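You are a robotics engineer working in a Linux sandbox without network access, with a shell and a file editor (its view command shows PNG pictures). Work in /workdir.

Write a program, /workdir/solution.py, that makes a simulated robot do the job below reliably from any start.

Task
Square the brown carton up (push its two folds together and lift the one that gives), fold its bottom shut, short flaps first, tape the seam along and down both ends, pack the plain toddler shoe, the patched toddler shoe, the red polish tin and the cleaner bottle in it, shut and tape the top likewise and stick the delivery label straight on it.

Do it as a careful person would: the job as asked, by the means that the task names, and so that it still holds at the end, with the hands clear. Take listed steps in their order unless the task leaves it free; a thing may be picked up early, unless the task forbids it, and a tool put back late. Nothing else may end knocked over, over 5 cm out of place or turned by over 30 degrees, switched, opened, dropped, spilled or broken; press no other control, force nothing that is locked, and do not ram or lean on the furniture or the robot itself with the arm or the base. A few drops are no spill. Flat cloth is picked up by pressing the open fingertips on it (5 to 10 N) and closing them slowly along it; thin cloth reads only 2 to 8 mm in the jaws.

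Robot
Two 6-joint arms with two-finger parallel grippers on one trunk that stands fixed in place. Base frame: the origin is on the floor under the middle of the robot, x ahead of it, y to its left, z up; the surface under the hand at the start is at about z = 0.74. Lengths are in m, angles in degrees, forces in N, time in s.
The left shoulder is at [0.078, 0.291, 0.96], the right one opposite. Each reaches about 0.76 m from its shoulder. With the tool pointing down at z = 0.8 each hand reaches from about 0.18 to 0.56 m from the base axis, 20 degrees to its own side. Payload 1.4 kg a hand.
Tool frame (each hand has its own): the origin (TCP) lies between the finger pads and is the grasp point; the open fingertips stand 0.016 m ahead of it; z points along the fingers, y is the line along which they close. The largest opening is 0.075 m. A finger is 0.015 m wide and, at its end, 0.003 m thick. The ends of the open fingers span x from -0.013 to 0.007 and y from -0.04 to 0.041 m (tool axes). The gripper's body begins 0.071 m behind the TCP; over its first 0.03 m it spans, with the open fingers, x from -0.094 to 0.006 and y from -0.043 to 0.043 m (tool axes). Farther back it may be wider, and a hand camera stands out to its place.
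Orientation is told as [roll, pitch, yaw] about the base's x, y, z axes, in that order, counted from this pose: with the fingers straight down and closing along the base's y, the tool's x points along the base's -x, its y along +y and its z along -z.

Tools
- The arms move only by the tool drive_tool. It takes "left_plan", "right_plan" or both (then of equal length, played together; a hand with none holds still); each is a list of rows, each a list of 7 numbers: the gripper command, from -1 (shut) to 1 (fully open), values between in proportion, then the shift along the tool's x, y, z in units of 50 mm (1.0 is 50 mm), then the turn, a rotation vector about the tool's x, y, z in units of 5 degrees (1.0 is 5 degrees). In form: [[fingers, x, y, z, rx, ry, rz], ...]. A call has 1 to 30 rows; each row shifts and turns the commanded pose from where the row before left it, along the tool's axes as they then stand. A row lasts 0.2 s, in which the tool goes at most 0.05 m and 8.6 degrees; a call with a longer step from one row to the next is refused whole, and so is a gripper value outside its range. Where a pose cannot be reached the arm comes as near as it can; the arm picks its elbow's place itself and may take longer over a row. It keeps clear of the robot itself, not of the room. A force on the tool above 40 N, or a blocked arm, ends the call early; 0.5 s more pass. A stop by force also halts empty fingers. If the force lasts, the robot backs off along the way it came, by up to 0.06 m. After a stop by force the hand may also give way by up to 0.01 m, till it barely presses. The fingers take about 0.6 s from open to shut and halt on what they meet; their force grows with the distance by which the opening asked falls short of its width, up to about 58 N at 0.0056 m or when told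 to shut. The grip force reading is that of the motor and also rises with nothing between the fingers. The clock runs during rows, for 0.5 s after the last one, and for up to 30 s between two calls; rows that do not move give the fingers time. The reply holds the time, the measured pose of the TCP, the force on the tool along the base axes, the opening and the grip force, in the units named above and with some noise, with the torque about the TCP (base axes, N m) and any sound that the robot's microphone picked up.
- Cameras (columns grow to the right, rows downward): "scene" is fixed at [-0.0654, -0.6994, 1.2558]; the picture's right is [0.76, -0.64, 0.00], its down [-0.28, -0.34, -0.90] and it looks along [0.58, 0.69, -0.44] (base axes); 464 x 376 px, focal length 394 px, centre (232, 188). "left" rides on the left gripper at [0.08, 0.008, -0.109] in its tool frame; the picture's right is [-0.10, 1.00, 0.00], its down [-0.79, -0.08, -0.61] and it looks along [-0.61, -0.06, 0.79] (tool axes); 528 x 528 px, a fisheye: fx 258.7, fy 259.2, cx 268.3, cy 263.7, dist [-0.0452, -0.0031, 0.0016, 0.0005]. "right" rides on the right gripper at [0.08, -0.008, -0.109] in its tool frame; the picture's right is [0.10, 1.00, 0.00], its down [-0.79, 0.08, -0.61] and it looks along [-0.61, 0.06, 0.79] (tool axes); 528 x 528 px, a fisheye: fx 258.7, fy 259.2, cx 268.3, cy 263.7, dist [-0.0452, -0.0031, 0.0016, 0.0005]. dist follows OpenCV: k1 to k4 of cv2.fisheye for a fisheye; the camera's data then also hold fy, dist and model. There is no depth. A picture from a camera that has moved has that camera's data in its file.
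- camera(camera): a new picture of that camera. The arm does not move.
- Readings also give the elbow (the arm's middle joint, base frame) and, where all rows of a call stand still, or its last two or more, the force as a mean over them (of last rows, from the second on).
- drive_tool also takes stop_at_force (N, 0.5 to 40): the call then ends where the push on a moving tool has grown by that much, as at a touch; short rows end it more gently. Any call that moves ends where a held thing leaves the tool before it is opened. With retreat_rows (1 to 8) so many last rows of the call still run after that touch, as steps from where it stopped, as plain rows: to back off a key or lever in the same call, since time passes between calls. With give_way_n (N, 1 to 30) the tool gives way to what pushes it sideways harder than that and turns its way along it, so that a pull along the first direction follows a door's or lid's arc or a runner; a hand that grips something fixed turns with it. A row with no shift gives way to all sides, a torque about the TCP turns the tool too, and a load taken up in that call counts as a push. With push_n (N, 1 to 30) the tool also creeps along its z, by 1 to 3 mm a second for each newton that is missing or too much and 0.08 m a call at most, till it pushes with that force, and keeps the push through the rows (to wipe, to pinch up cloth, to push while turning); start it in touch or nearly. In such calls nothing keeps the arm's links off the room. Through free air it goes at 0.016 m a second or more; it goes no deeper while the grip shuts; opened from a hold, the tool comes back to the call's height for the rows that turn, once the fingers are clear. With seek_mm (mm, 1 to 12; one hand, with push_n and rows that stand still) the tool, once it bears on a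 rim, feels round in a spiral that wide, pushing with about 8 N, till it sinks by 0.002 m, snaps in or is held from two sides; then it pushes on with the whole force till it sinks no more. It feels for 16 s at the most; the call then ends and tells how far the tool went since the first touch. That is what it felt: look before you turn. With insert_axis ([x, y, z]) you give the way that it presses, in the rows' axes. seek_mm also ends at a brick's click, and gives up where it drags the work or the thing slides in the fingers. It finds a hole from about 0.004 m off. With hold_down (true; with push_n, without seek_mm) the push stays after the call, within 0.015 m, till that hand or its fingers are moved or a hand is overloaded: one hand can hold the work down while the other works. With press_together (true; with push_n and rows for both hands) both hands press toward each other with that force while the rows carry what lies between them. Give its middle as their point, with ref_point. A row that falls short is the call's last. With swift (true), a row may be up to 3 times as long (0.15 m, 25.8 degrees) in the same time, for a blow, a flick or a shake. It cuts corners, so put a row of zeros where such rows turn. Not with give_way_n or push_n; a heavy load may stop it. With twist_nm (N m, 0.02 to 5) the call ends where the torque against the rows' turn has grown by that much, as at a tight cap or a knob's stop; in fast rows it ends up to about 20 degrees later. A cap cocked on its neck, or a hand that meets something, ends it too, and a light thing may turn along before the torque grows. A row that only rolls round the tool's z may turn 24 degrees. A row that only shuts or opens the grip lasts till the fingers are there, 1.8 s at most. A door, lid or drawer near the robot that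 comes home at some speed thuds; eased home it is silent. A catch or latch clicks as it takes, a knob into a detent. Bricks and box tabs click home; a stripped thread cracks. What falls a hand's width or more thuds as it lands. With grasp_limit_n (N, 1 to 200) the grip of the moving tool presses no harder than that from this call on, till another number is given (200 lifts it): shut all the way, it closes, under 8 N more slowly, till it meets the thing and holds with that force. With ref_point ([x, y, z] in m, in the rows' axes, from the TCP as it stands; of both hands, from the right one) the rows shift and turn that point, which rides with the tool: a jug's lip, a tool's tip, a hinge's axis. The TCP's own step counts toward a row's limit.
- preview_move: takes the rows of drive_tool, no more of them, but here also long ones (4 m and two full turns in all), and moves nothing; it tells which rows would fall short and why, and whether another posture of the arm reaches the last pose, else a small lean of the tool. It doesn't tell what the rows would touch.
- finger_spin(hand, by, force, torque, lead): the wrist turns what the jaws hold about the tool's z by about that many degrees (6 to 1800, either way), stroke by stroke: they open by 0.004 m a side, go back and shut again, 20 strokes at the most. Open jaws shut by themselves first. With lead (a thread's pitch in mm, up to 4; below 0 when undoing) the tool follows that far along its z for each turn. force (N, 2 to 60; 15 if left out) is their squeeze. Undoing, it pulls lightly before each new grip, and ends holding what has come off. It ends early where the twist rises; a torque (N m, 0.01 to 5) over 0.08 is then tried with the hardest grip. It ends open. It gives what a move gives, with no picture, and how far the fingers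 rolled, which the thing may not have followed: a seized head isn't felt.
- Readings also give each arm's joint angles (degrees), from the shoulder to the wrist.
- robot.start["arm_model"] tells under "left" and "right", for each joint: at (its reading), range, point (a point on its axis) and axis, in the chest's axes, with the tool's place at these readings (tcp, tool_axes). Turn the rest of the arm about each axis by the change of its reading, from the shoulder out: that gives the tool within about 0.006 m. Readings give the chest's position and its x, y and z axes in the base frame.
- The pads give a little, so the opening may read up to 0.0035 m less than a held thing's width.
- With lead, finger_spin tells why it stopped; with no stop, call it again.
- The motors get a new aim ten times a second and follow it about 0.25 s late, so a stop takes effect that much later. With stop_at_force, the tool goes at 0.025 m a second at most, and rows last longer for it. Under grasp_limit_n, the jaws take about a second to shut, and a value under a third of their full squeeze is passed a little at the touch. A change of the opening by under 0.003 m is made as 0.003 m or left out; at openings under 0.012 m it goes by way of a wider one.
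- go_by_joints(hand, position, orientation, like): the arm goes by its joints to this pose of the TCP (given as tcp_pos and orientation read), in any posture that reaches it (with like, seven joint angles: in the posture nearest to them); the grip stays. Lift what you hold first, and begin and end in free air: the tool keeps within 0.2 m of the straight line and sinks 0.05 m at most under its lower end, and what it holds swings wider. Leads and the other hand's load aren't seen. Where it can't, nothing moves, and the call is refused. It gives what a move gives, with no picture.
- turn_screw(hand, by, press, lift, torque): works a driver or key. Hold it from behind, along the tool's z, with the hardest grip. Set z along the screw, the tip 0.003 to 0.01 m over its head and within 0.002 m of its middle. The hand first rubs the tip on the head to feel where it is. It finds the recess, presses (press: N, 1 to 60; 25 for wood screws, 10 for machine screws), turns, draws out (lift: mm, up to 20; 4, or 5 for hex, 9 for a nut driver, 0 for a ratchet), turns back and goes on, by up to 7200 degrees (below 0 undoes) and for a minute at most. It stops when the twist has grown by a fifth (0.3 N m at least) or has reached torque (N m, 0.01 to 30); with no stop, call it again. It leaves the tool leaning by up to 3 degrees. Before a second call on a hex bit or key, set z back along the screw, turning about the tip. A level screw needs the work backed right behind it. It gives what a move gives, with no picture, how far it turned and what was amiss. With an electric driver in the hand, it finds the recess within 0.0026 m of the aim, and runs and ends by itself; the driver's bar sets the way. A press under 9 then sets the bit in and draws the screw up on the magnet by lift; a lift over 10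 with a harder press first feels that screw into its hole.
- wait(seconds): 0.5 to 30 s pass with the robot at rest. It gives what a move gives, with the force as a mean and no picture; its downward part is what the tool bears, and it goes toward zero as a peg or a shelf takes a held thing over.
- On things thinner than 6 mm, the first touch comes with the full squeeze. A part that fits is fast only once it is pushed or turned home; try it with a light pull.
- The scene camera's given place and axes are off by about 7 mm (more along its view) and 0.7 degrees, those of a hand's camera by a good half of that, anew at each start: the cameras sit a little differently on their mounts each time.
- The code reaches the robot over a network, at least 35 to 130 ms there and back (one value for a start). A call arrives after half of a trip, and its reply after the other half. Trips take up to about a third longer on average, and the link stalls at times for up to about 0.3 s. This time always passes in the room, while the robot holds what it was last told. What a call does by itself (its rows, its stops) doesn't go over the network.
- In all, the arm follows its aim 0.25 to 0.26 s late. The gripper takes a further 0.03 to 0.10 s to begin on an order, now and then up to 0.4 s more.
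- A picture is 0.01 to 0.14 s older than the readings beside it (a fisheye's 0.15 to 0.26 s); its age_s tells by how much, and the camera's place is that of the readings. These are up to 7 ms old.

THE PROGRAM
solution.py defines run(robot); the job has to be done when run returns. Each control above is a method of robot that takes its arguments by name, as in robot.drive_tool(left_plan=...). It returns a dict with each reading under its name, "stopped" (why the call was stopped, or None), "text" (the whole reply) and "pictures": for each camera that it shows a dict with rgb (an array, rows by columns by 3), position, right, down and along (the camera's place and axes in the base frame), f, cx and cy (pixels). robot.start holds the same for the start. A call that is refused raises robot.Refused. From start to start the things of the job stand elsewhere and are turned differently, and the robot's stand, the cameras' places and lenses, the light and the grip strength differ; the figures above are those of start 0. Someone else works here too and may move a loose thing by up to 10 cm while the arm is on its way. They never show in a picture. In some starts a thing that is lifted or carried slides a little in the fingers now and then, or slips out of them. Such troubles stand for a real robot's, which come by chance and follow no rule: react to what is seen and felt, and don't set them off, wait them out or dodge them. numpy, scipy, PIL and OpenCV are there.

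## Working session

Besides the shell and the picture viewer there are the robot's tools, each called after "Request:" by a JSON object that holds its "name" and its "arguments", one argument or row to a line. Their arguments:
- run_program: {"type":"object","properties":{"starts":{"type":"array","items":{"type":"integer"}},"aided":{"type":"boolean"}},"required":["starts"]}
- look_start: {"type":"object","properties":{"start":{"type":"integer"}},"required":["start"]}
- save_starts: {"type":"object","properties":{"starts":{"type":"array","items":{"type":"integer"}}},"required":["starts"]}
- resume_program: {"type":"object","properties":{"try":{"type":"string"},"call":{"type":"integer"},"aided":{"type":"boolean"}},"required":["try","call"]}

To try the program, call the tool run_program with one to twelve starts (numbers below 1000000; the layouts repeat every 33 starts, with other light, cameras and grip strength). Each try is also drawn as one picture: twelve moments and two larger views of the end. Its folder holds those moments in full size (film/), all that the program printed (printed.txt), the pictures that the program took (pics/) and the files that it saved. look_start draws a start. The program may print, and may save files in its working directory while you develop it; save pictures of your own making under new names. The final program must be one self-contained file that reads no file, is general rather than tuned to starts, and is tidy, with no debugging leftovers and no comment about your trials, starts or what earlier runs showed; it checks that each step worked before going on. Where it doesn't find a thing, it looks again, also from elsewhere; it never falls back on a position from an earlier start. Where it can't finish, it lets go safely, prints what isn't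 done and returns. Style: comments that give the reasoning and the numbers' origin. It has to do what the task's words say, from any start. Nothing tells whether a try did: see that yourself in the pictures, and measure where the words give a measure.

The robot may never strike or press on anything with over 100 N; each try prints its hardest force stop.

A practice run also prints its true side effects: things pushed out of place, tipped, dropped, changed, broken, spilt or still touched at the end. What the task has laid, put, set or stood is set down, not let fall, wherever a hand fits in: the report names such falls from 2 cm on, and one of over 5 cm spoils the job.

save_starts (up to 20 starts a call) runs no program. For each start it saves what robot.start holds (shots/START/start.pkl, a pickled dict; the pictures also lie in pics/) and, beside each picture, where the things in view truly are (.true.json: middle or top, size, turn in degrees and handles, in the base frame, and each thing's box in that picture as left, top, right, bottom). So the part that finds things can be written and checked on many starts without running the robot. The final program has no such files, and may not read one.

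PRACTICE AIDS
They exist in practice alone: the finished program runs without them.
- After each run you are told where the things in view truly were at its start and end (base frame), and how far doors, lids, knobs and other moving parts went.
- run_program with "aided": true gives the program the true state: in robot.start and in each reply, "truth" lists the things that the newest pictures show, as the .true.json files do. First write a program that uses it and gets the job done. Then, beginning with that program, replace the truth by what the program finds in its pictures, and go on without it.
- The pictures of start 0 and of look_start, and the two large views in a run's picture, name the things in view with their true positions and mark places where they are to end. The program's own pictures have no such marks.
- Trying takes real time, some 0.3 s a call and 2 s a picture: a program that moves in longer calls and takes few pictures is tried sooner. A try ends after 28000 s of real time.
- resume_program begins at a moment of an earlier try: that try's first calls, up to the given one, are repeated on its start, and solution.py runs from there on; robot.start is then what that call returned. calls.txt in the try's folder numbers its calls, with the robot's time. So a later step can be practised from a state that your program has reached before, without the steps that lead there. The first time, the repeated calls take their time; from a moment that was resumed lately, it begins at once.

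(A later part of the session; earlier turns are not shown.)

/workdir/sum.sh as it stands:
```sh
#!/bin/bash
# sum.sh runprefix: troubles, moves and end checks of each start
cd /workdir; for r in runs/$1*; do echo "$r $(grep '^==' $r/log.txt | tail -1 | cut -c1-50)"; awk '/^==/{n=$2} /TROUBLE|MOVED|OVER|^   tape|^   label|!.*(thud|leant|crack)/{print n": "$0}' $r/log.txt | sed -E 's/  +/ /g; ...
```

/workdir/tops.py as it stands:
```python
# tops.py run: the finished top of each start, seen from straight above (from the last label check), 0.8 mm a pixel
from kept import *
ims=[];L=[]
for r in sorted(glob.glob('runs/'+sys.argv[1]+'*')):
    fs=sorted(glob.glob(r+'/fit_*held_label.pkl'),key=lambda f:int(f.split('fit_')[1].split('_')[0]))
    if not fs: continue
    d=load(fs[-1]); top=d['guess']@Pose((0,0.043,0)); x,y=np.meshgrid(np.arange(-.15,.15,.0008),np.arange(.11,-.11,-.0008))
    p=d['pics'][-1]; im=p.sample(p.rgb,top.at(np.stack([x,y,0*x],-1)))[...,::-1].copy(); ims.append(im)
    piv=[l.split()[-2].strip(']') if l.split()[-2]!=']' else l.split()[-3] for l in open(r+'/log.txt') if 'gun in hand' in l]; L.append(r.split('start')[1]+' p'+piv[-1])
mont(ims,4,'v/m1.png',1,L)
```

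Request:
{"name": "run_program", "arguments": {
  "starts": [327,351,361,362,365,366,367,371,378,379,389,393],
  "aided": true
}}

```text
start 327: the program ran to its end; ended at 1304 s after 754 calls; force stops 0; side effects: none; picture: runs/151_start327/film.png
truly, at the start (base frame, m): brown carton middle [0.49, -0.038, 0.742], turned -74.0 degrees; plain toddler shoe middle [0.471, 0.313, 0.761], turned -102.0 degrees; brown carton inside top [0.442, -0.052, 0.828], turned -74.0 degrees; patched toddler shoe middle [0.467, 0.16, 0.761], turned -98.0 degrees; red polish tin middle [0.675, 0.086, 0.752], turned -117.0 degrees; cleaner bottle middle [0.561, 0.399, 0.784], turned -156.0 degrees; delivery label middle [0.614, 0.29, 0.815], turned -85.0 degrees; brown carton left bottom flap middle [0.389, -0.03, 0.749], turned to 0.0 degrees (shut 90.0, open 0.0); brown carton front bottom flap middle [0.395, -0.065, 0.742], turned to 0.0 degrees (shut 90.0, open 0.0); brown carton left wall middle [0.48, -0.004, 0.749], turned to 2.0 degrees (shut 90.0, open 0.0); brown carton back bottom flap middle [0.442, -0.228, 0.752], turned to 0.0 degrees (shut 90.0, open 0.0); brown carton right bottom flap middle [0.455, -0.261, 0.745], turned to -0.0 degrees (shut 90.0, open 0.0); brown carton back wall middle [0.537, -0.201, 0.752], turned to 178.0 degrees (shut 90.0, open 0.0); label feeder middle [0.64, 0.292, 0.777], turned -85.0 degrees; brown carton left top flap middle [0.571, 0.022, 0.749], turned to 0.0 degrees (shut 90.0, open 0.0); brown carton front top flap middle [0.585, -0.01, 0.742], turned to 0.0 degrees (shut 90.0, open 0.0)
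truly, at the end (base frame, m): brown carton middle [0.529, -0.053, 0.797], turned -46.0 degrees; delivery label middle [0.429, -0.142, 0.855], turned -138.0 degrees; brown carton back top flap middle [0.431, -0.14, 0.853], turned to 90.2 degrees (shut 90.0, open 0.0); brown carton right top flap middle [0.52, -0.167, 0.847], turned to 92.2 degrees (shut 90.0, open 0.0); brown carton back wall middle [0.4, -0.17, 0.797], turned to 87.9 degrees (shut 90.0, open 0.0); brown carton front top flap middle [0.498, -0.083, 0.853], turned to 90.2 degrees (shut 90.0, open 0.0); brown carton left top flap middle [0.408, -0.056, 0.849], turned to 90.0 degrees (shut 90.0, open 0.0)
truly, parts that move: brown carton left bottom flap turns from 90 (shut) to 0 (open) degrees: 0 at the start, 0 to 150.6 on the way, 89.9 at the end; brown carton front bottom flap turns from 90 (shut) to 0 (open) degrees: 0 at the start, -2.5 to 90.3 on the way, 90 at the end; brown carton left wall turns from 90 (shut) to 0 (open) degrees: 2 at the start, 2 to 135 on the way, 92.1 at the end; brown carton back bottom flap turns from 90 (shut) to 0 (open) degrees: 0 at the start, -10 to 90.3 on the way, 90 at the end; brown carton right bottom flap turns from 90 (shut) to 0 (open) degrees: -0 at the start, -0 to 146.9 on the way, 89.8 at the end; brown carton back wall turns from 90 (shut) to 0 (open) degrees: 178 at the start, 45 to 178 on the way, 87.9 at the end; brown carton left top flap turns from 90 (shut) to 0 (open) degrees: 0 at the start, 0 to 144.5 on the way, 90 at the end; brown carton front top flap turns from 90 (shut) to 0 (open) degrees: 0 at the start, -11.2 to 90.3 on the way, 90.2 at the end

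start 351: the program ran to its end; ended at 1334 s after 761 calls; force stops 0; side effects: none; picture: runs/151_start351/film.png
truly, at the start (base frame, m): brown carton middle [0.485, -0.061, 0.742], turned -77.0 degrees; plain toddler shoe middle [0.532, 0.259, 0.761], turned 151.0 degrees; brown carton inside top [0.437, -0.072, 0.828], turned -77.0 degrees; patched toddler shoe middle [0.43, 0.127, 0.761], turned -94.0 degrees; red polish tin middle [0.561, 0.135, 0.752], turned -93.0 degrees; cleaner bottle middle [0.704, 0.004, 0.784], turned 91.0 degrees; delivery label middle [0.696, 0.203, 0.815], turned -66.0 degrees; brown carton left bottom flap middle [0.385, -0.049, 0.749], turned to 0.0 degrees (shut 90.0, open 0.0); brown carton front bottom flap middle [0.389, -0.084, 0.742], turned to 0.0 degrees (shut 90.0, open 0.0); brown carton back bottom flap middle [0.429, -0.249, 0.752], turned to 0.0 degrees (shut 90.0, open 0.0); brown carton left wall middle [0.477, -0.026, 0.749], turned to 2.0 degrees (shut 90.0, open 0.0); brown carton right bottom flap middle [0.441, -0.282, 0.745], turned to -0.0 degrees (shut 90.0, open 0.0); brown carton back wall middle [0.525, -0.226, 0.752], turned to 178.0 degrees (shut 90.0, open 0.0); brown carton left top flap middle [0.569, -0.004, 0.749], turned to 0.0 degrees (shut 90.0, open 0.0); brown carton right wall middle [0.533, -0.26, 0.745], turned to 2.0 degrees (shut 90.0, open 0.0); brown carton front top flap middle [0.581, -0.038, 0.742], turned to 0.0 degrees (shut 90.0, open 0.0)
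truly, at the end (base frame, m): brown carton middle [0.494, -0.057, 0.797], turned -49.0 degrees; delivery label middle [0.393, -0.139, 0.855], turned -138.0 degrees; brown carton back top flap middle [0.391, -0.138, 0.853], turned to 90.2 degrees (shut 90.0, open 0.0); brown carton right top flap middle [0.479, -0.17, 0.848], turned to 91.9 degrees (shut 90.0, open 0.0); brown carton back wall middle [0.358, -0.166, 0.797], turned to 87.9 degrees (shut 90.0, open 0.0); brown carton front top flap middle [0.461, -0.085, 0.853], turned to 90.2 degrees (shut 90.0, open 0.0); brown carton right wall middle [0.506, -0.204, 0.797], turned to 92.1 degrees (shut 90.0, open 0.0)
truly, parts that move: brown carton left bottom flap turns from 90 (shut) to 0 (open) degrees: 0 at the start, 0 to 152.3 on the way, 90 at the end; brown carton front bottom flap turns from 90 (shut) to 0 (open) degrees: 0 at the start, -1.6 to 90.3 on the way, 90 at the end; brown carton back bottom flap turns from 90 (shut) to 0 (open) degrees: 0 at the start, -10.2 to 90.3 on the way, 90 at the end; brown carton left wall turns from 90 (shut) to 0 (open) degrees: 2 at the start, 2 to 135 on the way, 92.1 at the end; brown carton right bottom flap turns from 90 (shut) to 0 (open) degrees: -0 at the start, -0 to 147.8 on the way, 89.8 at the end; brown carton back wall turns from 90 (shut) to 0 (open) degrees: 178 at the start, 45 to 178 on the way, 87.9 at the end; brown carton left top flap turns from 90 (shut) to 0 (open) degrees: 0 at the start, 0 to 143.8 on the way, 90 at the end; brown carton right wall turns from 90 (shut) to 0 (open) degrees: 2 at the start, 2 to 135 on the way, 92.1 at the end

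start 361: the program ran to its end; ended at 1310 s after 759 calls; force stops 0; side effects: none; picture: runs/151_start361/film.png
truly, at the start (base frame, m): brown carton middle [0.311, -0.137, 0.742], turned -71.0 degrees; plain toddler shoe middle [0.294, 0.234, 0.761], turned 50.0 degrees; brown carton inside top [0.264, -0.153, 0.828], turned -71.0 degrees; patched toddler shoe middle [0.328, 0.074, 0.761], turned -92.0 degrees; red polish tin middle [0.499, -0.016, 0.752], turned 160.0 degrees; cleaner bottle middle [0.596, 0.079, 0.784], turned -68.0 degrees; delivery label middle [0.458, 0.184, 0.815], turned -94.0 degrees; brown carton left wall middle [0.299, -0.104, 0.749], turned to 2.0 degrees (shut 90.0, open 0.0); brown carton left top flap middle [0.389, -0.073, 0.749], turned to 0.0 degrees (shut 90.0, open 0.0); brown carton left bottom flap middle [0.21, -0.135, 0.749], turned to 0.0 degrees (shut 90.0, open 0.0); brown carton front top flap middle [0.404, -0.105, 0.742], turned to 0.0 degrees (shut 90.0, open 0.0); brown carton front bottom flap middle [0.218, -0.169, 0.742], turned to 0.0 degrees (shut 90.0, open 0.0); brown carton back wall middle [0.366, -0.298, 0.752], turned to 178.0 degrees (shut 90.0, open 0.0); brown carton back top flap middle [0.46, -0.265, 0.752], turned to 0.0 degrees (shut 90.0, open 0.0); brown carton back bottom flap middle [0.273, -0.33, 0.752], turned to 0.0 degrees (shut 90.0, open 0.0); label feeder middle [0.484, 0.182, 0.777], turned -94.0 degrees
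truly, at the end (base frame, m): brown carton middle [0.49, -0.055, 0.797], turned -50.0 degrees; delivery label middle [0.386, -0.134, 0.855], turned -142.0 degrees; brown carton back top flap middle [0.386, -0.134, 0.853], turned to 90.2 degrees (shut 90.0, open 0.0); brown carton right top flap middle [0.473, -0.168, 0.848], turned to 91.4 degrees (shut 90.0, open 0.0); brown carton back wall middle [0.352, -0.161, 0.797], turned to 87.9 degrees (shut 90.0, open 0.0); brown carton right wall middle [0.499, -0.202, 0.797], turned to 92.1 degrees (shut 90.0, open 0.0); label feeder middle [0.484, 0.182, 0.777], turned -94.0 degrees; brown carton front top flap middle [0.457, -0.083, 0.853], turned to 90.2 degrees (shut 90.0, open 0.0)
truly, parts that move: brown carton left wall turns from 90 (shut) to 0 (open) degrees: 2 at the start, 2 to 135 on the way, 92.1 at the end; brown carton left top flap turns from 90 (shut) to 0 (open) degrees: 0 at the start, 0 to 145 on the way, 90 at the end; brown carton left bottom flap turns from 90 (shut) to 0 (open) degrees: 0 at the start, 0 to 94 on the way, 90 at the end; brown carton front top flap turns from 90 (shut) to 0 (open) degrees: 0 at the start, -11.3 to 90.3 on the way, 90.2 at the end; brown carton front bottom flap turns from 90 (shut) to 0 (open) degrees: 0 at the start, -1.9 to 90.3 on the way, 90.2 at the end; brown carton back wall turns from 90 (shut) to 0 (open) degrees: 178 at the start, 45 to 178 on the way, 87.9 at the end; brown carton back top flap turns from 90 (shut) to 0 (open) degrees: 0 at the start, -9.6 to 90.3 on the way, 90.2 at the end; brown carton back bottom flap turns from 90 (shut) to 0 (open) degrees: 0 at the start, -9.9 to 90.4 on the way, 90 at the end

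start 362: the program ran to its end; ended at 1247 s after 743 calls; force stops 0; side effects: none; picture: runs/151_start362/film.png
truly, at the start (base frame, m): plain toddler shoe middle [0.311, 0.214, 0.761], turned -81.0 degrees; brown carton inside top [0.428, -0.154, 0.828], turned -93.0 degrees; patched toddler shoe middle [0.344, 0.099, 0.761], turned -91.0 degrees; red polish tin middle [0.515, 0.06, 0.752], turned -111.0 degrees; cleaner bottle middle [0.615, 0.015, 0.784], turned -71.0 degrees; delivery label middle [0.524, 0.23, 0.815], turned -57.0 degrees; brown carton left bottom flap middle [0.385, -0.117, 0.749], turned to 0.0 degrees (shut 90.0, open 0.0); brown carton front bottom flap middle [0.379, -0.152, 0.742], turned to 0.0 degrees (shut 90.0, open 0.0); brown carton left wall middle [0.48, -0.122, 0.749], turned to 2.0 degrees (shut 90.0, open 0.0); brown carton back bottom flap middle [0.37, -0.321, 0.752], turned to 0.0 degrees (shut 90.0, open 0.0); brown carton right bottom flap middle [0.372, -0.357, 0.745], turned to -0.0 degrees (shut 90.0, open 0.0); label feeder middle [0.546, 0.244, 0.777], turned -57.0 degrees; brown carton back wall middle [0.469, -0.326, 0.752], turned to 178.0 degrees (shut 90.0, open 0.0); brown carton left top flap middle [0.575, -0.127, 0.749], turned to 0.0 degrees (shut 90.0, open 0.0); brown carton front top flap middle [0.577, -0.162, 0.742], turned to 0.0 degrees (shut 90.0, open 0.0); brown carton right wall middle [0.467, -0.362, 0.745], turned to 2.0 degrees (shut 90.0, open 0.0)
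truly, at the end (base frame, m): brown carton middle [0.489, -0.053, 0.797], turned -49.0 degrees; delivery label middle [0.387, -0.135, 0.855], turned -140.0 degrees; brown carton back top flap middle [0.386, -0.134, 0.853], turned to 90.2 degrees (shut 90.0, open 0.0); brown carton right top flap middle [0.473, -0.166, 0.847], turned to 92.4 degrees (shut 90.0, open 0.0); brown carton back wall middle [0.353, -0.162, 0.797], turned to 87.9 degrees (shut 90.0, open 0.0); brown carton right wall middle [0.5, -0.2, 0.797], turned to 92.1 degrees (shut 90.0, open 0.0); brown carton front top flap middle [0.456, -0.082, 0.853], turned to 90.2 degrees (shut 90.0, open 0.0); label feeder middle [0.546, 0.244, 0.777], turned -57.0 degrees; brown carton left top flap middle [0.368, -0.049, 0.849], turned to 90.0 degrees (shut 90.0, open 0.0)
truly, parts that move: brown carton left bottom flap turns from 90 (shut) to 0 (open) degrees: 0 at the start, 0 to 155.4 on the way, 90 at the end; brown carton front bottom flap turns from 90 (shut) to 0 (open) degrees: 0 at the start, -1.9 to 90.3 on the way, 90.1 at the end; brown carton left wall turns from 90 (shut) to 0 (open) degrees: 2 at the start, 2 to 135 on the way, 92.1 at the end; brown carton back bottom flap turns from 90 (shut) to 0 (open) degrees: 0 at the start, -9.9 to 90.3 on the way, 90 at the end; brown carton right bottom flap turns from 90 (shut) to 0 (open) degrees: -0 at the start, -0 to 147.3 on the way, 89.8 at the end; brown carton back wall turns from 90 (shut) to 0 (open) degrees: 178 at the start, 45 to 178 on the way, 87.9 at the end; brown carton left top flap turns from 90 (shut) to 0 (open) degrees: 0 at the start, 0 to 146.1 on the way, 90 at the end; brown carton front top flap turns from 90 (shut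) to 0 (open) degrees: 0 at the start, -11.7 to 90.3 on the way, 90.2 at the end

start 365: the program ran to its end; ended at 1303 s after 769 calls; force stops 1, the hardest at 40 N; side effects: none; picture: runs/151_start365/film.png
truly, at the start (base frame, m): plain toddler shoe middle [0.325, 0.277, 0.761], turned -1.0 degrees; brown carton inside top [0.385, 0.001, 0.828], turned -95.0 degrees; patched toddler shoe middle [0.461, 0.176, 0.761], turned 80.0 degrees; red polish tin middle [0.455, 0.342, 0.752], turned -77.0 degrees; cleaner bottle middle [0.639, 0.179, 0.784], turned -138.0 degrees; delivery label middle [0.572, 0.301, 0.815], turned -76.0 degrees; brown carton front bottom flap middle [0.336, 0.005, 0.742], turned to 0.0 degrees (shut 90.0, open 0.0); brown carton left bottom flap middle [0.343, 0.04, 0.749], turned to 0.0 degrees (shut 90.0, open 0.0); brown carton back bottom flap middle [0.32, -0.164, 0.752], turned to 0.0 degrees (shut 90.0, open 0.0); brown carton right bottom flap middle [0.32, -0.199, 0.745], turned to -0.0 degrees (shut 90.0, open 0.0); brown carton left wall middle [0.438, 0.031, 0.749], turned to 2.0 degrees (shut 90.0, open 0.0); brown carton back wall middle [0.418, -0.173, 0.752], turned to 178.0 degrees (shut 90.0, open 0.0); brown carton right wall middle [0.415, -0.208, 0.745], turned to 2.0 degrees (shut 90.0, open 0.0); label feeder middle [0.597, 0.307, 0.777], turned -76.0 degrees; brown carton left top flap middle [0.532, 0.022, 0.749], turned to 0.0 degrees (shut 90.0, open 0.0); brown carton front top flap middle [0.533, -0.014, 0.742], turned to 0.0 degrees (shut 90.0, open 0.0)
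truly, at the end (base frame, m): brown carton middle [0.504, -0.059, 0.797], turned -49.0 degrees; delivery label middle [0.405, -0.14, 0.855], turned -139.0 degrees; brown carton back top flap middle [0.402, -0.139, 0.853], turned to 90.2 degrees (shut 90.0, open 0.0); brown carton right top flap middle [0.49, -0.172, 0.847], turned to 92.4 degrees (shut 90.0, open 0.0); brown carton back wall middle [0.369, -0.168, 0.797], turned to 87.9 degrees (shut 90.0, open 0.0); brown carton front top flap middle [0.472, -0.087, 0.853], turned to 90.2 degrees (shut 90.0, open 0.0); brown carton right wall middle [0.516, -0.205, 0.797], turned to 92.1 degrees (shut 90.0, open 0.0)
truly, parts that move: brown carton front bottom flap turns from 90 (shut) to 0 (open) degrees: 0 at the start, -2.1 to 90.3 on the way, 90 at the end; brown carton left bottom flap turns from 90 (shut) to 0 (open) degrees: 0 at the start, 0 to 157.4 on the way, 89.9 at the end; brown carton back bottom flap turns from 90 (shut) to 0 (open) degrees: 0 at the start, -10.1 to 90.3 on the way, 90 at the end; brown carton right bottom flap turns from 90 (shut) to 0 (open) degrees: -0 at the start, -0 to 143.9 on the way, 89.8 at the end; brown carton left wall turns from 90 (shut) to 0 (open) degrees: 2 at the start, 2 to 135 on the way, 92.1 at the end; brown carton back wall turns from 90 (shut) to 0 (open) degrees: 178 at the start, 45 to 178 on the way, 87.9 at the end; brown carton right wall turns from 90 (shut) to 0 (open) degrees: 2 at the start, 2 to 135 on the way, 92.1 at the end; brown carton left top flap turns from 90 (shut) to 0 (open) degrees: 0 at the start, 0 to 145.8 on the way, 90 at the end

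start 366: the program ran to its end; ended at 1288 s after 757 calls; force stops 0; side effects: none; picture: runs/151_start366/film.png
truly, at the start (base frame, m): brown carton middle [0.362, -0.032, 0.742], turned -62.0 degrees; plain toddler shoe middle [0.4, 0.362, 0.761], turned 168.0 degrees; brown carton inside top [0.318, -0.054, 0.828], turned -62.0 degrees; patched toddler shoe middle [0.335, 0.174, 0.761], turned -91.0 degrees; red polish tin middle [0.54, 0.156, 0.752], turned -107.0 degrees; cleaner bottle middle [0.636, 0.057, 0.784], turned 96.0 degrees; delivery label middle [0.498, 0.285, 0.815], turned -96.0 degrees; brown carton left bottom flap middle [0.262, -0.044, 0.749], turned to 0.0 degrees (shut 90.0, open 0.0); brown carton front bottom flap middle [0.275, -0.077, 0.742], turned to 0.0 degrees (shut 90.0, open 0.0); brown carton left wall middle [0.346, 0.0, 0.749], turned to 2.0 degrees (shut 90.0, open 0.0); brown carton left top flap middle [0.43, 0.044, 0.749], turned to 0.0 degrees (shut 90.0, open 0.0); brown carton back bottom flap middle [0.353, -0.228, 0.752], turned to 0.0 degrees (shut 90.0, open 0.0); brown carton front top flap middle [0.45, 0.014, 0.742], turned to 0.0 degrees (shut 90.0, open 0.0); brown carton back wall middle [0.441, -0.182, 0.752], turned to 178.0 degrees (shut 90.0, open 0.0); brown carton right bottom flap middle [0.373, -0.257, 0.745], turned to -0.0 degrees (shut 90.0, open 0.0); brown carton right wall middle [0.457, -0.213, 0.745], turned to 2.0 degrees (shut 90.0, open 0.0)
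truly, at the end (base frame, m): brown carton middle [0.491, -0.066, 0.797], turned -49.0 degrees; delivery label middle [0.389, -0.147, 0.855], turned -138.0 degrees; brown carton back top flap middle [0.388, -0.146, 0.853], turned to 90.2 degrees (shut 90.0, open 0.0); brown carton right top flap middle [0.475, -0.179, 0.849], turned to 90.5 degrees (shut 90.0, open 0.0); brown carton back wall middle [0.355, -0.174, 0.797], turned to 87.9 degrees (shut 90.0, open 0.0); brown carton front top flap middle [0.458, -0.094, 0.853], turned to 90.2 degrees (shut 90.0, open 0.0); label feeder middle [0.523, 0.282, 0.777], turned -96.0 degrees; brown carton right wall middle [0.502, -0.213, 0.797], turned to 92.1 degrees (shut 90.0, open 0.0)
truly, parts that move: brown carton left bottom flap turns from 90 (shut) to 0 (open) degrees: 0 at the start, 0 to 156.3 on the way, 89.9 at the end; brown carton front bottom flap turns from 90 (shut) to 0 (open) degrees: 0 at the start, -2.3 to 90.3 on the way, 90 at the end; brown carton left wall turns from 90 (shut) to 0 (open) degrees: 2 at the start, 2 to 135 on the way, 92.1 at the end; brown carton left top flap turns from 90 (shut) to 0 (open) degrees: 0 at the start, 0 to 146 on the way, 90 at the end; brown carton back bottom flap turns from 90 (shut) to 0 (open) degrees: 0 at the start, -9.8 to 90.4 on the way, 90 at the end; brown carton front top flap turns from 90 (shut) to 0 (open) degrees: 0 at the start, -10.9 to 90.3 on the way, 90.2 at the end; brown carton back wall turns from 90 (shut) to 0 (open) degrees: 178 at the start, 45 to 178 on the way, 87.9 at the end; brown carton right bottom flap turns from 90 (shut) to 0 (open) degrees: -0 at the start, -0 to 147.7 on the way, 89.8 at the end

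start 367: the program ran to its end; ended at 1502 s after 880 calls; force stops 0; side effects: none; picture: runs/151_start367/film.png
truly, at the start (base frame, m): plain toddler shoe middle [0.284, 0.267, 0.761], turned -91.0 degrees; brown carton inside top [0.377, -0.007, 0.828], turned -112.0 degrees; patched toddler shoe middle [0.301, 0.184, 0.761], turned -95.0 degrees; red polish tin middle [0.274, 0.373, 0.752], turned -22.0 degrees; cleaner bottle middle [0.575, 0.107, 0.784], turned 23.0 degrees; delivery label middle [0.451, 0.276, 0.815], turned -104.0 degrees; brown carton back bottom flap middle [0.269, -0.147, 0.752], turned to 0.0 degrees (shut 90.0, open 0.0); brown carton front bottom flap middle [0.331, 0.011, 0.742], turned to 0.0 degrees (shut 90.0, open 0.0); brown carton left bottom flap middle [0.348, 0.042, 0.749], turned to 0.0 degrees (shut 90.0, open 0.0); brown carton right bottom flap middle [0.259, -0.181, 0.745], turned to -0.0 degrees (shut 90.0, open 0.0); brown carton back wall middle [0.361, -0.183, 0.752], turned to 178.0 degrees (shut 90.0, open 0.0); brown carton left wall middle [0.436, 0.007, 0.749], turned to 2.0 degrees (shut 90.0, open 0.0); label feeder middle [0.477, 0.27, 0.777], turned -104.0 degrees; brown carton right wall middle [0.348, -0.216, 0.745], turned to 2.0 degrees (shut 90.0, open 0.0); brown carton back top flap middle [0.452, -0.22, 0.752], turned to 0.0 degrees (shut 90.0, open 0.0); brown carton front top flap middle [0.515, -0.062, 0.742], turned to 0.0 degrees (shut 90.0, open 0.0)
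truly, at the end (base frame, m): brown carton middle [0.488, -0.058, 0.797], turned -51.0 degrees; delivery label middle [0.385, -0.135, 0.855], turned -140.0 degrees; brown carton back top flap middle [0.383, -0.136, 0.853], turned to 90.2 degrees (shut 90.0, open 0.0); brown carton right top flap middle [0.47, -0.171, 0.847], turned to 92.9 degrees (shut 90.0, open 0.0); label feeder middle [0.476, 0.27, 0.777], turned -104.0 degrees; brown carton back wall middle [0.35, -0.164, 0.797], turned to 87.9 degrees (shut 90.0, open 0.0); brown carton right wall middle [0.496, -0.205, 0.797], turned to 92.1 degrees (shut 90.0, open 0.0); brown carton front top flap middle [0.454, -0.086, 0.853], turned to 90.2 degrees (shut 90.0, open 0.0); red tape gun middle [0.466, -0.476, 0.769], turned 19.0 degrees; brown carton left top flap middle [0.368, -0.051, 0.849], turned to 90.0 degrees (shut 90.0, open 0.0)
truly, parts that move: brown carton back bottom flap turns from 90 (shut) to 0 (open) degrees: 0 at the start, -10.3 to 90.3 on the way, 90 at the end; brown carton front bottom flap turns from 90 (shut) to 0 (open) degrees: 0 at the start, -2.3 to 90.3 on the way, 90 at the end; brown carton left bottom flap turns from 90 (shut) to 0 (open) degrees: 0 at the start, 0 to 153.7 on the way, 89.9 at the end; brown carton right bottom flap turns from 90 (shut) to 0 (open) degrees: -0 at the start, -0 to 145.3 on the way, 89.8 at the end; brown carton back wall turns from 90 (shut) to 0 (open) degrees: 178 at the start, 45 to 178 on the way, 87.9 at the end; brown carton left wall turns from 90 (shut) to 0 (open) degrees: 2 at the start, 2 to 135 on the way, 92.1 at the end; brown carton right wall turns from 90 (shut) to 0 (open) degrees: 2 at the start, 2 to 135 on the way,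 92.1 at the end; brown carton back top flap turns from 90 (shut) to 0 (open) degrees: 0 at the start, -9.8 to 90.3 on the way, 90.2 at the end
Trying to tape the bottom: the gun has slipped in the fingers
Trying to tape the top: a move was stopped: stopped in row 1 (right hand): the held thing left the tool; the commanded pose is now the measured one

start 371: the program ran to its end; ended at 1322 s after 766 calls; force stops 0; side effects: none; picture: runs/151_start371/film.png
truly, at the start (base frame, m): plain toddler shoe middle [0.439, 0.116, 0.761], turned 84.0 degrees; brown carton inside top [0.451, -0.216, 0.828], turned -85.0 degrees; patched toddler shoe middle [0.449, -0.005, 0.761], turned 106.0 degrees; red polish tin middle [0.44, 0.25, 0.752], turned 178.0 degrees; cleaner bottle middle [0.695, -0.108, 0.784], turned 86.0 degrees; delivery label middle [0.642, 0.147, 0.815], turned -90.0 degrees; brown carton left bottom flap middle [0.403, -0.185, 0.749], turned to 0.0 degrees (shut 90.0, open 0.0); brown carton front bottom flap middle [0.402, -0.22, 0.742], turned to 0.0 degrees (shut 90.0, open 0.0); brown carton left wall middle [0.497, -0.176, 0.749], turned to 2.0 degrees (shut 90.0, open 0.0); brown carton back bottom flap middle [0.418, -0.389, 0.752], turned to 0.0 degrees (shut 90.0, open 0.0); brown carton left top flap middle [0.592, -0.167, 0.749], turned to 0.0 degrees (shut 90.0, open 0.0); brown carton right bottom flap middle [0.425, -0.424, 0.745], turned to -0.0 degrees (shut 90.0, open 0.0); brown carton back wall middle [0.516, -0.38, 0.752], turned to 178.0 degrees (shut 90.0, open 0.0); brown carton front top flap middle [0.599, -0.202, 0.742], turned to 0.0 degrees (shut 90.0, open 0.0); brown carton right wall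 middle [0.52, -0.415, 0.745], turned to 2.0 degrees (shut 90.0, open 0.0)
truly, at the end (base frame, m): brown carton middle [0.482, -0.062, 0.797], turned -49.0 degrees; delivery label middle [0.381, -0.144, 0.855], turned -139.0 degrees; brown carton back top flap middle [0.379, -0.143, 0.853], turned to 90.2 degrees (shut 90.0, open 0.0); brown carton right top flap middle [0.467, -0.175, 0.847], turned to 92.9 degrees (shut 90.0, open 0.0); brown carton back wall middle [0.347, -0.172, 0.797], turned to 87.9 degrees (shut 90.0, open 0.0); brown carton right wall middle [0.494, -0.209, 0.797], turned to 92.1 degrees (shut 90.0, open 0.0); brown carton front top flap middle [0.449, -0.091, 0.853], turned to 90.2 degrees (shut 90.0, open 0.0); brown carton left top flap middle [0.361, -0.059, 0.849], turned to 90.0 degrees (shut 90.0, open 0.0)
truly, parts that move: brown carton left bottom flap turns from 90 (shut) to 0 (open) degrees: 0 at the start, 0 to 153.5 on the way, 90 at the end; brown carton front bottom flap turns from 90 (shut) to 0 (open) degrees: 0 at the start, -2.1 to 90.3 on the way, 90 at the end; brown carton left wall turns from 90 (shut) to 0 (open) degrees: 2 at the start, 2 to 135 on the way, 92.1 at the end; brown carton back bottom flap turns from 90 (shut) to 0 (open) degrees: 0 at the start, -10 to 90.3 on the way, 90 at the end; brown carton left top flap turns from 90 (shut) to 0 (open) degrees: 0 at the start, 0 to 144 on the way, 90 at the end; brown carton right bottom flap turns from 90 (shut) to 0 (open) degrees: -0 at the start, -0 to 144.5 on the way, 89.8 at the end; brown carton back wall turns from 90 (shut) to 0 (open) degrees: 178 at the start, 45 to 178 on the way, 87.9 at the end; brown carton front top flap turns from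 90 (shut) to 0 (open) degrees: 0 at the start, -11.1 to 90.3 on the way, 90.2 at the end

start 378: the program ran to its end; ended at 1335 s after 751 calls; force stops 0; side effects: none; picture: runs/151_start378/film.png
truly, at the start (base frame, m): brown carton middle [0.502, -0.15, 0.742], turned -78.0 degrees; plain toddler shoe middle [0.526, 0.193, 0.761], turned -6.0 degrees; brown carton inside top [0.453, -0.16, 0.828], turned -78.0 degrees; patched toddler shoe middle [0.422, 0.175, 0.761], turned 5.0 degrees; red polish tin middle [0.7, 0.027, 0.752], turned -61.0 degrees; cleaner bottle middle [0.732, 0.125, 0.784], turned 83.0 degrees; delivery label middle [0.647, 0.243, 0.815], turned -81.0 degrees; brown carton left bottom flap middle [0.401, -0.135, 0.749], turned to 0.0 degrees (shut 90.0, open 0.0); brown carton front bottom flap middle [0.405, -0.17, 0.742], turned to 0.0 degrees (shut 90.0, open 0.0); brown carton left wall middle [0.494, -0.116, 0.749], turned to 2.0 degrees (shut 90.0, open 0.0); brown carton back bottom flap middle [0.439, -0.337, 0.752], turned to 0.0 degrees (shut 90.0, open 0.0); brown carton left top flap middle [0.587, -0.097, 0.749], turned to 0.0 degrees (shut 90.0, open 0.0); brown carton right bottom flap middle [0.45, -0.37, 0.745], turned to -0.0 degrees (shut 90.0, open 0.0); brown carton back wall middle [0.536, -0.317, 0.752], turned to 178.0 degrees (shut 90.0, open 0.0)
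truly, at the end (base frame, m): brown carton middle [0.525, -0.045, 0.797], turned -46.0 degrees; delivery label middle [0.429, -0.131, 0.855], turned -135.0 degrees; brown carton back top flap middle [0.428, -0.131, 0.853], turned to 90.2 degrees (shut 90.0, open 0.0); brown carton right top flap middle [0.517, -0.158, 0.847], turned to 92.5 degrees (shut 90.0, open 0.0); brown carton back wall middle [0.397, -0.161, 0.797], turned to 87.9 degrees (shut 90.0, open 0.0); brown carton front top flap middle [0.495, -0.075, 0.853], turned to 90.2 degrees (shut 90.0, open 0.0); brown carton left top flap middle [0.405, -0.048, 0.849], turned to 90.0 degrees (shut 90.0, open 0.0)
truly, parts that move: brown carton left bottom flap turns from 90 (shut) to 0 (open) degrees: 0 at the start, 0 to 155.4 on the way, 90 at the end; brown carton front bottom flap turns from 90 (shut) to 0 (open) degrees: 0 at the start, -1.9 to 90.3 on the way, 90 at the end; brown carton left wall turns from 90 (shut) to 0 (open) degrees: 2 at the start, 2 to 135 on the way, 92.1 at the end; brown carton back bottom flap turns from 90 (shut) to 0 (open) degrees: 0 at the start, -10.3 to 90.4 on the way, 90 at the end; brown carton left top flap turns from 90 (shut) to 0 (open) degrees: 0 at the start, 0 to 144.8 on the way, 90 at the end; brown carton right bottom flap turns from 90 (shut) to 0 (open) degrees: -0 at the start, -0 to 147.3 on the way, 89.8 at the end; brown carton back wall turns from 90 (shut) to 0 (open) degrees: 178 at the start, 45 to 178 on the way, 87.9 at the end; brown carton front top flap turns from 90 (shut) to 0 (open) degrees: 0 at the start, -11.4 to 90.3 on the way, 90.2 at the end

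start 379: the program ran to its end; ended at 1379 s after 790 calls; force stops 0; side effects: none; picture: runs/151_start379/film.png
truly, at the start (base frame, m): brown carton middle [0.455, -0.099, 0.742], turned -66.0 degrees; plain toddler shoe middle [0.379, 0.256, 0.761], turned 72.0 degrees; brown carton inside top [0.41, -0.119, 0.828], turned -66.0 degrees; patched toddler shoe middle [0.411, 0.117, 0.761], turned -85.0 degrees; red polish tin middle [0.599, 0.118, 0.752], turned -111.0 degrees; cleaner bottle middle [0.713, 0.003, 0.784], turned -142.0 degrees; delivery label middle [0.517, 0.256, 0.815], turned -90.0 degrees; brown carton left bottom flap middle [0.354, -0.105, 0.749], turned to 0.0 degrees (shut 90.0, open 0.0); brown carton front bottom flap middle [0.365, -0.138, 0.742], turned to 0.0 degrees (shut 90.0, open 0.0); brown carton left wall middle [0.441, -0.066, 0.749], turned to 2.0 degrees (shut 90.0, open 0.0); label feeder middle [0.543, 0.256, 0.777], turned -90.0 degrees; brown carton back bottom flap middle [0.434, -0.294, 0.752], turned to 0.0 degrees (shut 90.0, open 0.0); brown carton left top flap middle [0.528, -0.028, 0.749], turned to 0.0 degrees (shut 90.0, open 0.0); brown carton front top flap middle [0.546, -0.059, 0.742], turned to 0.0 degrees (shut 90.0, open 0.0); brown carton right bottom flap middle [0.451, -0.324, 0.745], turned to -0.0 degrees (shut 90.0, open 0.0); brown carton back wall middle [0.524, -0.254, 0.752], turned to 178.0 degrees (shut 90.0, open 0.0)
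truly, at the end (base frame, m): brown carton middle [0.487, -0.055, 0.797], turned -48.0 degrees; delivery label middle [0.384, -0.138, 0.855], turned -138.0 degrees; brown carton back top flap middle [0.386, -0.137, 0.853], turned to 90.2 degrees (shut 90.0, open 0.0); brown carton right top flap middle [0.474, -0.169, 0.848], turned to 91.6 degrees (shut 90.0, open 0.0); brown carton back wall middle [0.353, -0.166, 0.797], turned to 87.9 degrees (shut 90.0, open 0.0); brown carton right wall middle [0.501, -0.202, 0.797], turned to 92.1 degrees (shut 90.0, open 0.0); brown carton front top flap middle [0.455, -0.084, 0.853], turned to 90.2 degrees (shut 90.0, open 0.0); label feeder middle [0.543, 0.256, 0.777], turned -90.0 degrees
truly, parts that move: brown carton left bottom flap turns from 90 (shut) to 0 (open) degrees: 0 at the start, 0 to 153.9 on the way, 89.9 at the end; brown carton front bottom flap turns from 90 (shut) to 0 (open) degrees: 0 at the start, -1.6 to 90.3 on the way, 90.1 at the end; brown carton left wall turns from 90 (shut) to 0 (open) degrees: 2 at the start, 2 to 135 on the way, 92.1 at the end; brown carton back bottom flap turns from 90 (shut) to 0 (open) degrees: 0 at the start, -10 to 90.4 on the way, 90 at the end; brown carton left top flap turns from 90 (shut) to 0 (open) degrees: 0 at the start, 0 to 144.9 on the way, 90 at the end; brown carton front top flap turns from 90 (shut) to 0 (open) degrees: 0 at the start, -11.1 to 90.3 on the way, 90.2 at the end; brown carton right bottom flap turns from 90 (shut) to 0 (open) degrees: -0 at the start, -0 to 145.4 on the way, 89.7 at the end; brown carton back wall turns from 90 (shut) to 0 (open) degrees: 178 at the start, 45 to 178 on the way, 87.9 at the end
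Trying to square the carton up: the fingertips have slipped off a fold

start 389: the program ran to its end; ended at 1311 s after 750 calls; force stops 0; side effects: none; picture: runs/151_start389/film.png
truly, at the start (base frame, m): plain toddler shoe middle [0.453, 0.263, 0.761], turned 113.0 degrees; brown carton inside top [0.441, -0.073, 0.828], turned -96.0 degrees; patched toddler shoe middle [0.448, 0.147, 0.761], turned -105.0 degrees; red polish tin middle [0.589, 0.124, 0.752], turned -74.0 degrees; cleaner bottle middle [0.707, 0.147, 0.784], turned 70.0 degrees; delivery label middle [0.603, 0.283, 0.815], turned -105.0 degrees; brown carton front bottom flap middle [0.392, -0.069, 0.742], turned to 0.0 degrees (shut 90.0, open 0.0); brown carton left bottom flap middle [0.399, -0.034, 0.749], turned to 0.0 degrees (shut 90.0, open 0.0); brown carton back bottom flap middle [0.375, -0.238, 0.752], turned to 0.0 degrees (shut 90.0, open 0.0); brown carton right bottom flap middle [0.376, -0.273, 0.745], turned to -0.0 degrees (shut 90.0, open 0.0); brown carton left wall middle [0.494, -0.043, 0.749], turned to 2.0 degrees (shut 90.0, open 0.0); brown carton back wall middle [0.474, -0.247, 0.752], turned to 178.0 degrees (shut 90.0, open 0.0); brown carton right wall middle [0.47, -0.282, 0.745], turned to 2.0 degrees (shut 90.0, open 0.0); brown carton left top flap middle [0.588, -0.052, 0.749], turned to 0.0 degrees (shut 90.0, open 0.0); brown carton front top flap middle [0.589, -0.088, 0.742], turned to 0.0 degrees (shut 90.0, open 0.0); label feeder middle [0.628, 0.276, 0.777], turned -105.0 degrees
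truly, at the end (base frame, m): brown carton middle [0.493, -0.055, 0.797], turned -49.0 degrees; delivery label middle [0.392, -0.139, 0.855], turned -139.0 degrees; brown carton back top flap middle [0.391, -0.136, 0.853], turned to 90.2 degrees (shut 90.0, open 0.0); brown carton right top flap middle [0.479, -0.168, 0.847], turned to 92.4 degrees (shut 90.0, open 0.0); brown carton back wall middle [0.359, -0.165, 0.797], turned to 87.9 degrees (shut 90.0, open 0.0); brown carton front top flap middle [0.461, -0.084, 0.853], turned to 90.3 degrees (shut 90.0, open 0.0); brown carton right wall middle [0.506, -0.202, 0.797], turned to 92.1 degrees (shut 90.0, open 0.0)
truly, parts that move: brown carton front bottom flap turns from 90 (shut) to 0 (open) degrees: 0 at the start, -2.2 to 90.3 on the way, 90 at the end; brown carton left bottom flap turns from 90 (shut) to 0 (open) degrees: 0 at the start, 0 to 151.8 on the way, 89.9 at the end; brown carton back bottom flap turns from 90 (shut) to 0 (open) degrees: 0 at the start, -10 to 90.3 on the way, 90 at the end; brown carton right bottom flap turns from 90 (shut) to 0 (open) degrees: -0 at the start, -0 to 145.8 on the way, 89.8 at the end; brown carton left wall turns from 90 (shut) to 0 (open) degrees: 2 at the start, 2 to 135 on the way, 92.1 at the end; brown carton back wall turns from 90 (shut) to 0 (open) degrees: 178 at the start, 45 to 178 on the way, 87.9 at the end; brown carton right wall turns from 90 (shut) to 0 (open) degrees: 2 at the start, 2 to 135 on the way, 92.1 at the end; brown carton left top flap turns from 90 (shut) to 0 (open) degrees: 0 at the start, 0 to 145.1 on the way, 90 at the end

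start 393: the program ran to its end; ended at 1316 s after 783 calls; force stops 0; side effects: none; picture: runs/151_start393/film.png
truly, at the start (base frame, m): brown carton middle [0.49, -0.038, 0.742], turned -74.0 degrees; plain toddler shoe middle [0.471, 0.313, 0.761], turned -102.0 degrees; brown carton inside top [0.442, -0.052, 0.828], turned -74.0 degrees; patched toddler shoe middle [0.467, 0.16, 0.761], turned -98.0 degrees; red polish tin middle [0.675, 0.086, 0.752], turned -117.0 degrees; cleaner bottle middle [0.561, 0.399, 0.784], turned -156.0 degrees; delivery label middle [0.614, 0.29, 0.815], turned -85.0 degrees; brown carton left bottom flap middle [0.389, -0.03, 0.749], turned to 0.0 degrees (shut 90.0, open 0.0); brown carton front bottom flap middle [0.395, -0.065, 0.742], turned to 0.0 degrees (shut 90.0, open 0.0); brown carton left wall middle [0.48, -0.004, 0.749], turned to 2.0 degrees (shut 90.0, open 0.0); brown carton back bottom flap middle [0.442, -0.228, 0.752], turned to 0.0 degrees (shut 90.0, open 0.0); brown carton right bottom flap middle [0.455, -0.261, 0.745], turned to -0.0 degrees (shut 90.0, open 0.0); brown carton back wall middle [0.537, -0.201, 0.752], turned to 178.0 degrees (shut 90.0, open 0.0); brown carton left top flap middle [0.571, 0.022, 0.749], turned to 0.0 degrees (shut 90.0, open 0.0); brown carton front top flap middle [0.585, -0.01, 0.742], turned to 0.0 degrees (shut 90.0, open 0.0); brown carton right wall middle [0.547, -0.235, 0.745], turned to 2.0 degrees (shut 90.0, open 0.0)
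truly, at the end (base frame, m): brown carton middle [0.528, -0.053, 0.797], turned -46.0 degrees; delivery label middle [0.43, -0.139, 0.855], turned -137.0 degrees; brown carton back top flap middle [0.431, -0.139, 0.853], turned to 90.2 degrees (shut 90.0, open 0.0); brown carton right top flap middle [0.52, -0.166, 0.847], turned to 92.3 degrees (shut 90.0, open 0.0); brown carton back wall middle [0.4, -0.17, 0.797], turned to 87.9 degrees (shut 90.0, open 0.0); brown carton front top flap middle [0.498, -0.083, 0.853], turned to 90.3 degrees (shut 90.0, open 0.0); brown carton left top flap middle [0.408, -0.056, 0.849], turned to 90.0 degrees (shut 90.0, open 0.0)
truly, parts that move: brown carton left bottom flap turns from 90 (shut) to 0 (open) degrees: 0 at the start, 0 to 149.4 on the way, 89.9 at the end; brown carton front bottom flap turns from 90 (shut) to 0 (open) degrees: 0 at the start, -2.3 to 90.3 on the way, 90 at the end; brown carton left wall turns from 90 (shut) to 0 (open) degrees: 2 at the start, 2 to 135 on the way, 92.1 at the end; brown carton back bottom flap turns from 90 (shut) to 0 (open) degrees: 0 at the start, -9.7 to 90.3 on the way, 90 at the end; brown carton right bottom flap turns from 90 (shut) to 0 (open) degrees: -0 at the start, -0 to 145.5 on the way, 89.8 at the end; brown carton back wall turns from 90 (shut) to 0 (open) degrees: 178 at the start, 45 to 178 on the way, 87.9 at the end; brown carton left top flap turns from 90 (shut) to 0 (open) degrees: 0 at the start, 0 to 143.9 on the way, 90 at the end; brown carton front top flap turns from 90 (shut) to 0 (open) degrees: 0 at the start, -11.8 to 90.3 on the way, 90.3 at the end
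Trying to pack the plain shoe: the plain shoe is not in the left hand as it should be
```

```bash
cd /workdir; ./sum.sh 151 2>&1 | cut -c1-220 | head -70; python3 tops.py 151
```

```text
runs/151_start327 == 28 take the hands away  call 753 t1302 cpu41
10: tape 4 11 {'rip': 17, 'snap': 1} True
23: tape 4 11 {'rip': 17, 'snap': 1} True
26: label label [ -4. -10. -1.] turn -3 tilt 0
runs/151_start351 == 28 take the hands away  call 760 t1332 cpu45
10: tape 4 11 {'rip': 17, 'snap': 1} True
16: MOVED red polish tin [-72. 23. .] tilt 0
23: tape 4 11 {'rip': 17, 'snap': 1} True
26: label label [-. -2. -1.] turn -0 tilt 0
runs/151_start361 == 28 take the hands away  call 758 t1308 cpu44
10: tape 4 11 {'rip': 17, 'snap': 1} True
14: MOVED plain toddler shoe [25. 92. .] tilt 0
23: tape 4 11 {'rip': 17, 'snap': 1} True
26: label label [-2. -4. -1.] turn -1 tilt 0
runs/151_start362 == 28 take the hands away  call 742 t1245 cpu44
10: tape 4 11 {'rip': 17, 'snap': 1} True
23: tape 4 11 {'rip': 17, 'snap': 1} True
26: label label [-5. -1. -1.] turn -0 tilt 0
runs/151_start365 == 28 take the hands away  call 768 t1300 cpu45
10: tape 4 11 {'rip': 17, 'snap': 1} True
16: #487 !the right forearm leant on something, up to 7 N !stops so far: 1, the hardest at 40 N
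16: #488 !the right forearm leant on something, up to 7 N !stops so far: 1, the hardest at 40 N
16: MOVED red polish tin [-10. 1. .] tilt 0
16: #489 !the right forearm leant on something, up to 6 N !stops so far: 1, the hardest at 40 N
23: tape 4 11 {'rip': 17, 'snap': 1} True
26: label label [ 2. -3. -1.] turn -1 tilt 0
runs/151_start366 == 28 take the hands away  call 756 t1286 cpu43
10: tape 4 11 {'rip': 17, 'snap': 1} True
23: tape 4 11 {'rip': 17, 'snap': 1} True
26: label label [-. -9. -1.] turn 0 tilt 0
runs/151_start367 == 28 take the hands away  call 879 t1500 cpu65
10: TROUBLE the gun has slipped in the fingers | check_gun < tape
10: tape 4 11 {'rip': 17, 'snap': 1} True
16: MOVED red polish tin [ 5. 25. .] tilt 0
16: MOVED red polish tin [ 6. 33. .] tilt 0
23: MOVED red tape gun [ -3. -10. 1.] tilt 2
23: TROUBLE a move was stopped: stopped in row 1 (right hand): the held thing left the tool | _play < move < travel < tape
23: tape 4 11 {'rip': 17, 'snap': 1} True
26: label label [-5. -4. -1.] turn 0 tilt 0
runs/151_start371 == 28 take the hands away  call 765 t1320 cpu44
10: tape 4 11 {'rip': 17, 'snap': 1} True
23: tape 4 11 {'rip': 17, 'snap': 1} True
26: label label [ -6. -11. -1.] turn -1 tilt 0
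runs/151_start378 == 28 take the hands away  call 750 t1332 cpu44
10: tape 4 11 {'rip': 17, 'snap': 1} True
23: tape 4 11 {'rip': 17, 'snap': 1} True
26: label label [-9. 5. -1.] turn 0 tilt 0
runs/151_start379 == 28 take the hands away  call 789 t1377 cpu42
4: TROUBLE the fingertips have slipped off a fold | square_up
10: tape 4 11 {'rip': 17, 'snap': 1} True
23: tape 4 11 {'rip': 17, 'snap': 1} True
26: label label [-4. -4. -1.] turn -1 tilt 0
runs/151_start389 == 28 take the hands away  call 749 t1308 cpu42
10: tape 4 11 {'rip': 17, 'snap': 1} True
14: MOVED plain toddler shoe [67. 15. .] tilt 0
23: tape 4 11 {'rip': 17, 'snap': 1} True
26: label label [-. -. -1.] turn -1 tilt 0
runs/151_start393 == 28 take the hands away  call 782 t1314 cpu46
10: tape 4 11 {'rip': 17, 'snap': 1} True
14: MOVED plain toddler shoe [-12. 76. .] tilt 0
14: TROUBLE the plain shoe is not in the left hand as it should be | check_grip < take < take_for < carry < bring < pack
23: tape 4 11 {'rip': 17, 'snap': 1} True
26: label label [-5. -6. -1.] turn -2 tilt 0
```

```bash
cd /workdir; awk '/^== 6/,/^== 7/' runs/151_start361/log.txt | cut -c1-200; grep -n "def fold_short" -A75 fin/i_carton.py
```

```text
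== 6 fold the short bottom flaps  call 180 t324 cpu27
   best reach the short flaps 0 1.81
   best reach the short flaps 10 1.31
#181 L[373,295,1173] F[0,0,0] o0 e[1,-2,0] R[235,-323,960] F[-1,1,-1] o0 e[1,1,-2]
#182 R[457,-337,1020] F[2,0,2] o0 e[0,1,-2]
#183 L[347,3,1011] F[-2,6,-3] o0 e[-1,0,-1]
#184 L[349,2,1012] F[-3,5,-2] o0 e[0,-1,-2] R[459,-338,1023] F[-2,2,-2] o0 e[2,0,-2]
#185 L[373,-58,996] F[-4,6,0] o0 e[-1,10,1] R[441,-276,1008] F[4,-3,4] o0 e[8,-9,2]
#186 cam scene lebf=24 lew=88 ribf=23
   watch [16. 13.] [318, -200, 881] y-71 t90
#187 L[379,-66,985] F[1,-1,5] o0 e[0,15,-1] R[440,-265,999] F[-1,-3,1] o0 e[12,-10,5]
#188 cam scene lebf=33 lew=88 ribf=34
   watch [31. 28.] [318, -200, 881] y-71 t90
#189 L[384,-78,972] F[-3,4,2] o0 e[2,12,0] R[437,-251,984] F[-2,-2,1] o0 e[13,-6,4]
#190 cam scene lew=88 ribf=53
   watch [53. 51.] [318, -200, 881] y-71 t90
#191 L[388,-86,943] F[1,0,6] o0 e[5,5,4] R[435,-240,953] F[-1,-2,3] o0 e[10,-1,5]
#192 cam scene lew=88 ribf=89
   watch [92. 89.] [318, -200, 881] y-71 t90
#193 L[387,-93,921] F[-3,2,2] o0 e[9,-11,7] R[433,-239,927] F[-1,1,4] o0 e[2,7,3]
#194 cam scene lew=88 ribf=116
   watch [116. 117.] [318, -200, 881] y-71 t90
#195 L[381,-82,903] F[-3,3,1] o0 e[8,-14,5] R[437,-250,908] F[-2,2,2] o0 e[0,9,1]
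#196 cam scene lew=88 ribf=139
   watch [139. 142.] [318, -200, 881] y-71 t90
#197 L[379,-78,900] F[0,-3,3] o0 e[7,-15,5] R[438,-254,905] F[-2,1,2] o0 e[-1,9,0]
#198 cam scene lew=88 ribf=145
   watch [145. 148.] [318, -200, 881] y-71 t90
#199 L[377,-76,898] F[-2,2,1] o0 e[6,-14,3] R[439,-256,902] F[-4,2,1] o0 e[-1,8,-1]
#200 cam scene lew=88 ribf=149
   watch [149. 152.] [318, -200, 881] y-71 t90
#202 L[386,-94,965] F[-2,3,-2] o0 e[0,-3,1] R[429,-242,969] F[1,0,-1] o0 e[-1,0,-4]
#203 cam scene lew=88 ribf=91
   watch [70. 72.] [318, -200, 881] y-71 t90
#204 L[363,-31,1048] F[0,0,-1] o0 e[0,-2,-3] R[449,-304,1060] F[-4,2,-2] o0 e[1,1,-1]
#205 L[374,296,1171] F[0,0,-3] o0 e[2,0,-2]
#206 R[268,-212,1037] F[2,0,3] o0 e[-1,0,-1]
#208 cam right 
#209 R[252,-314,963] F[1,-2,2] o0 e[-2,0,0]
#211 cam right 
   carton 0.404 -0.168 109 off 4 6 -0 shear 0 q0.91
== 7 bring it between the hands  call 211 t378 cpu27
```

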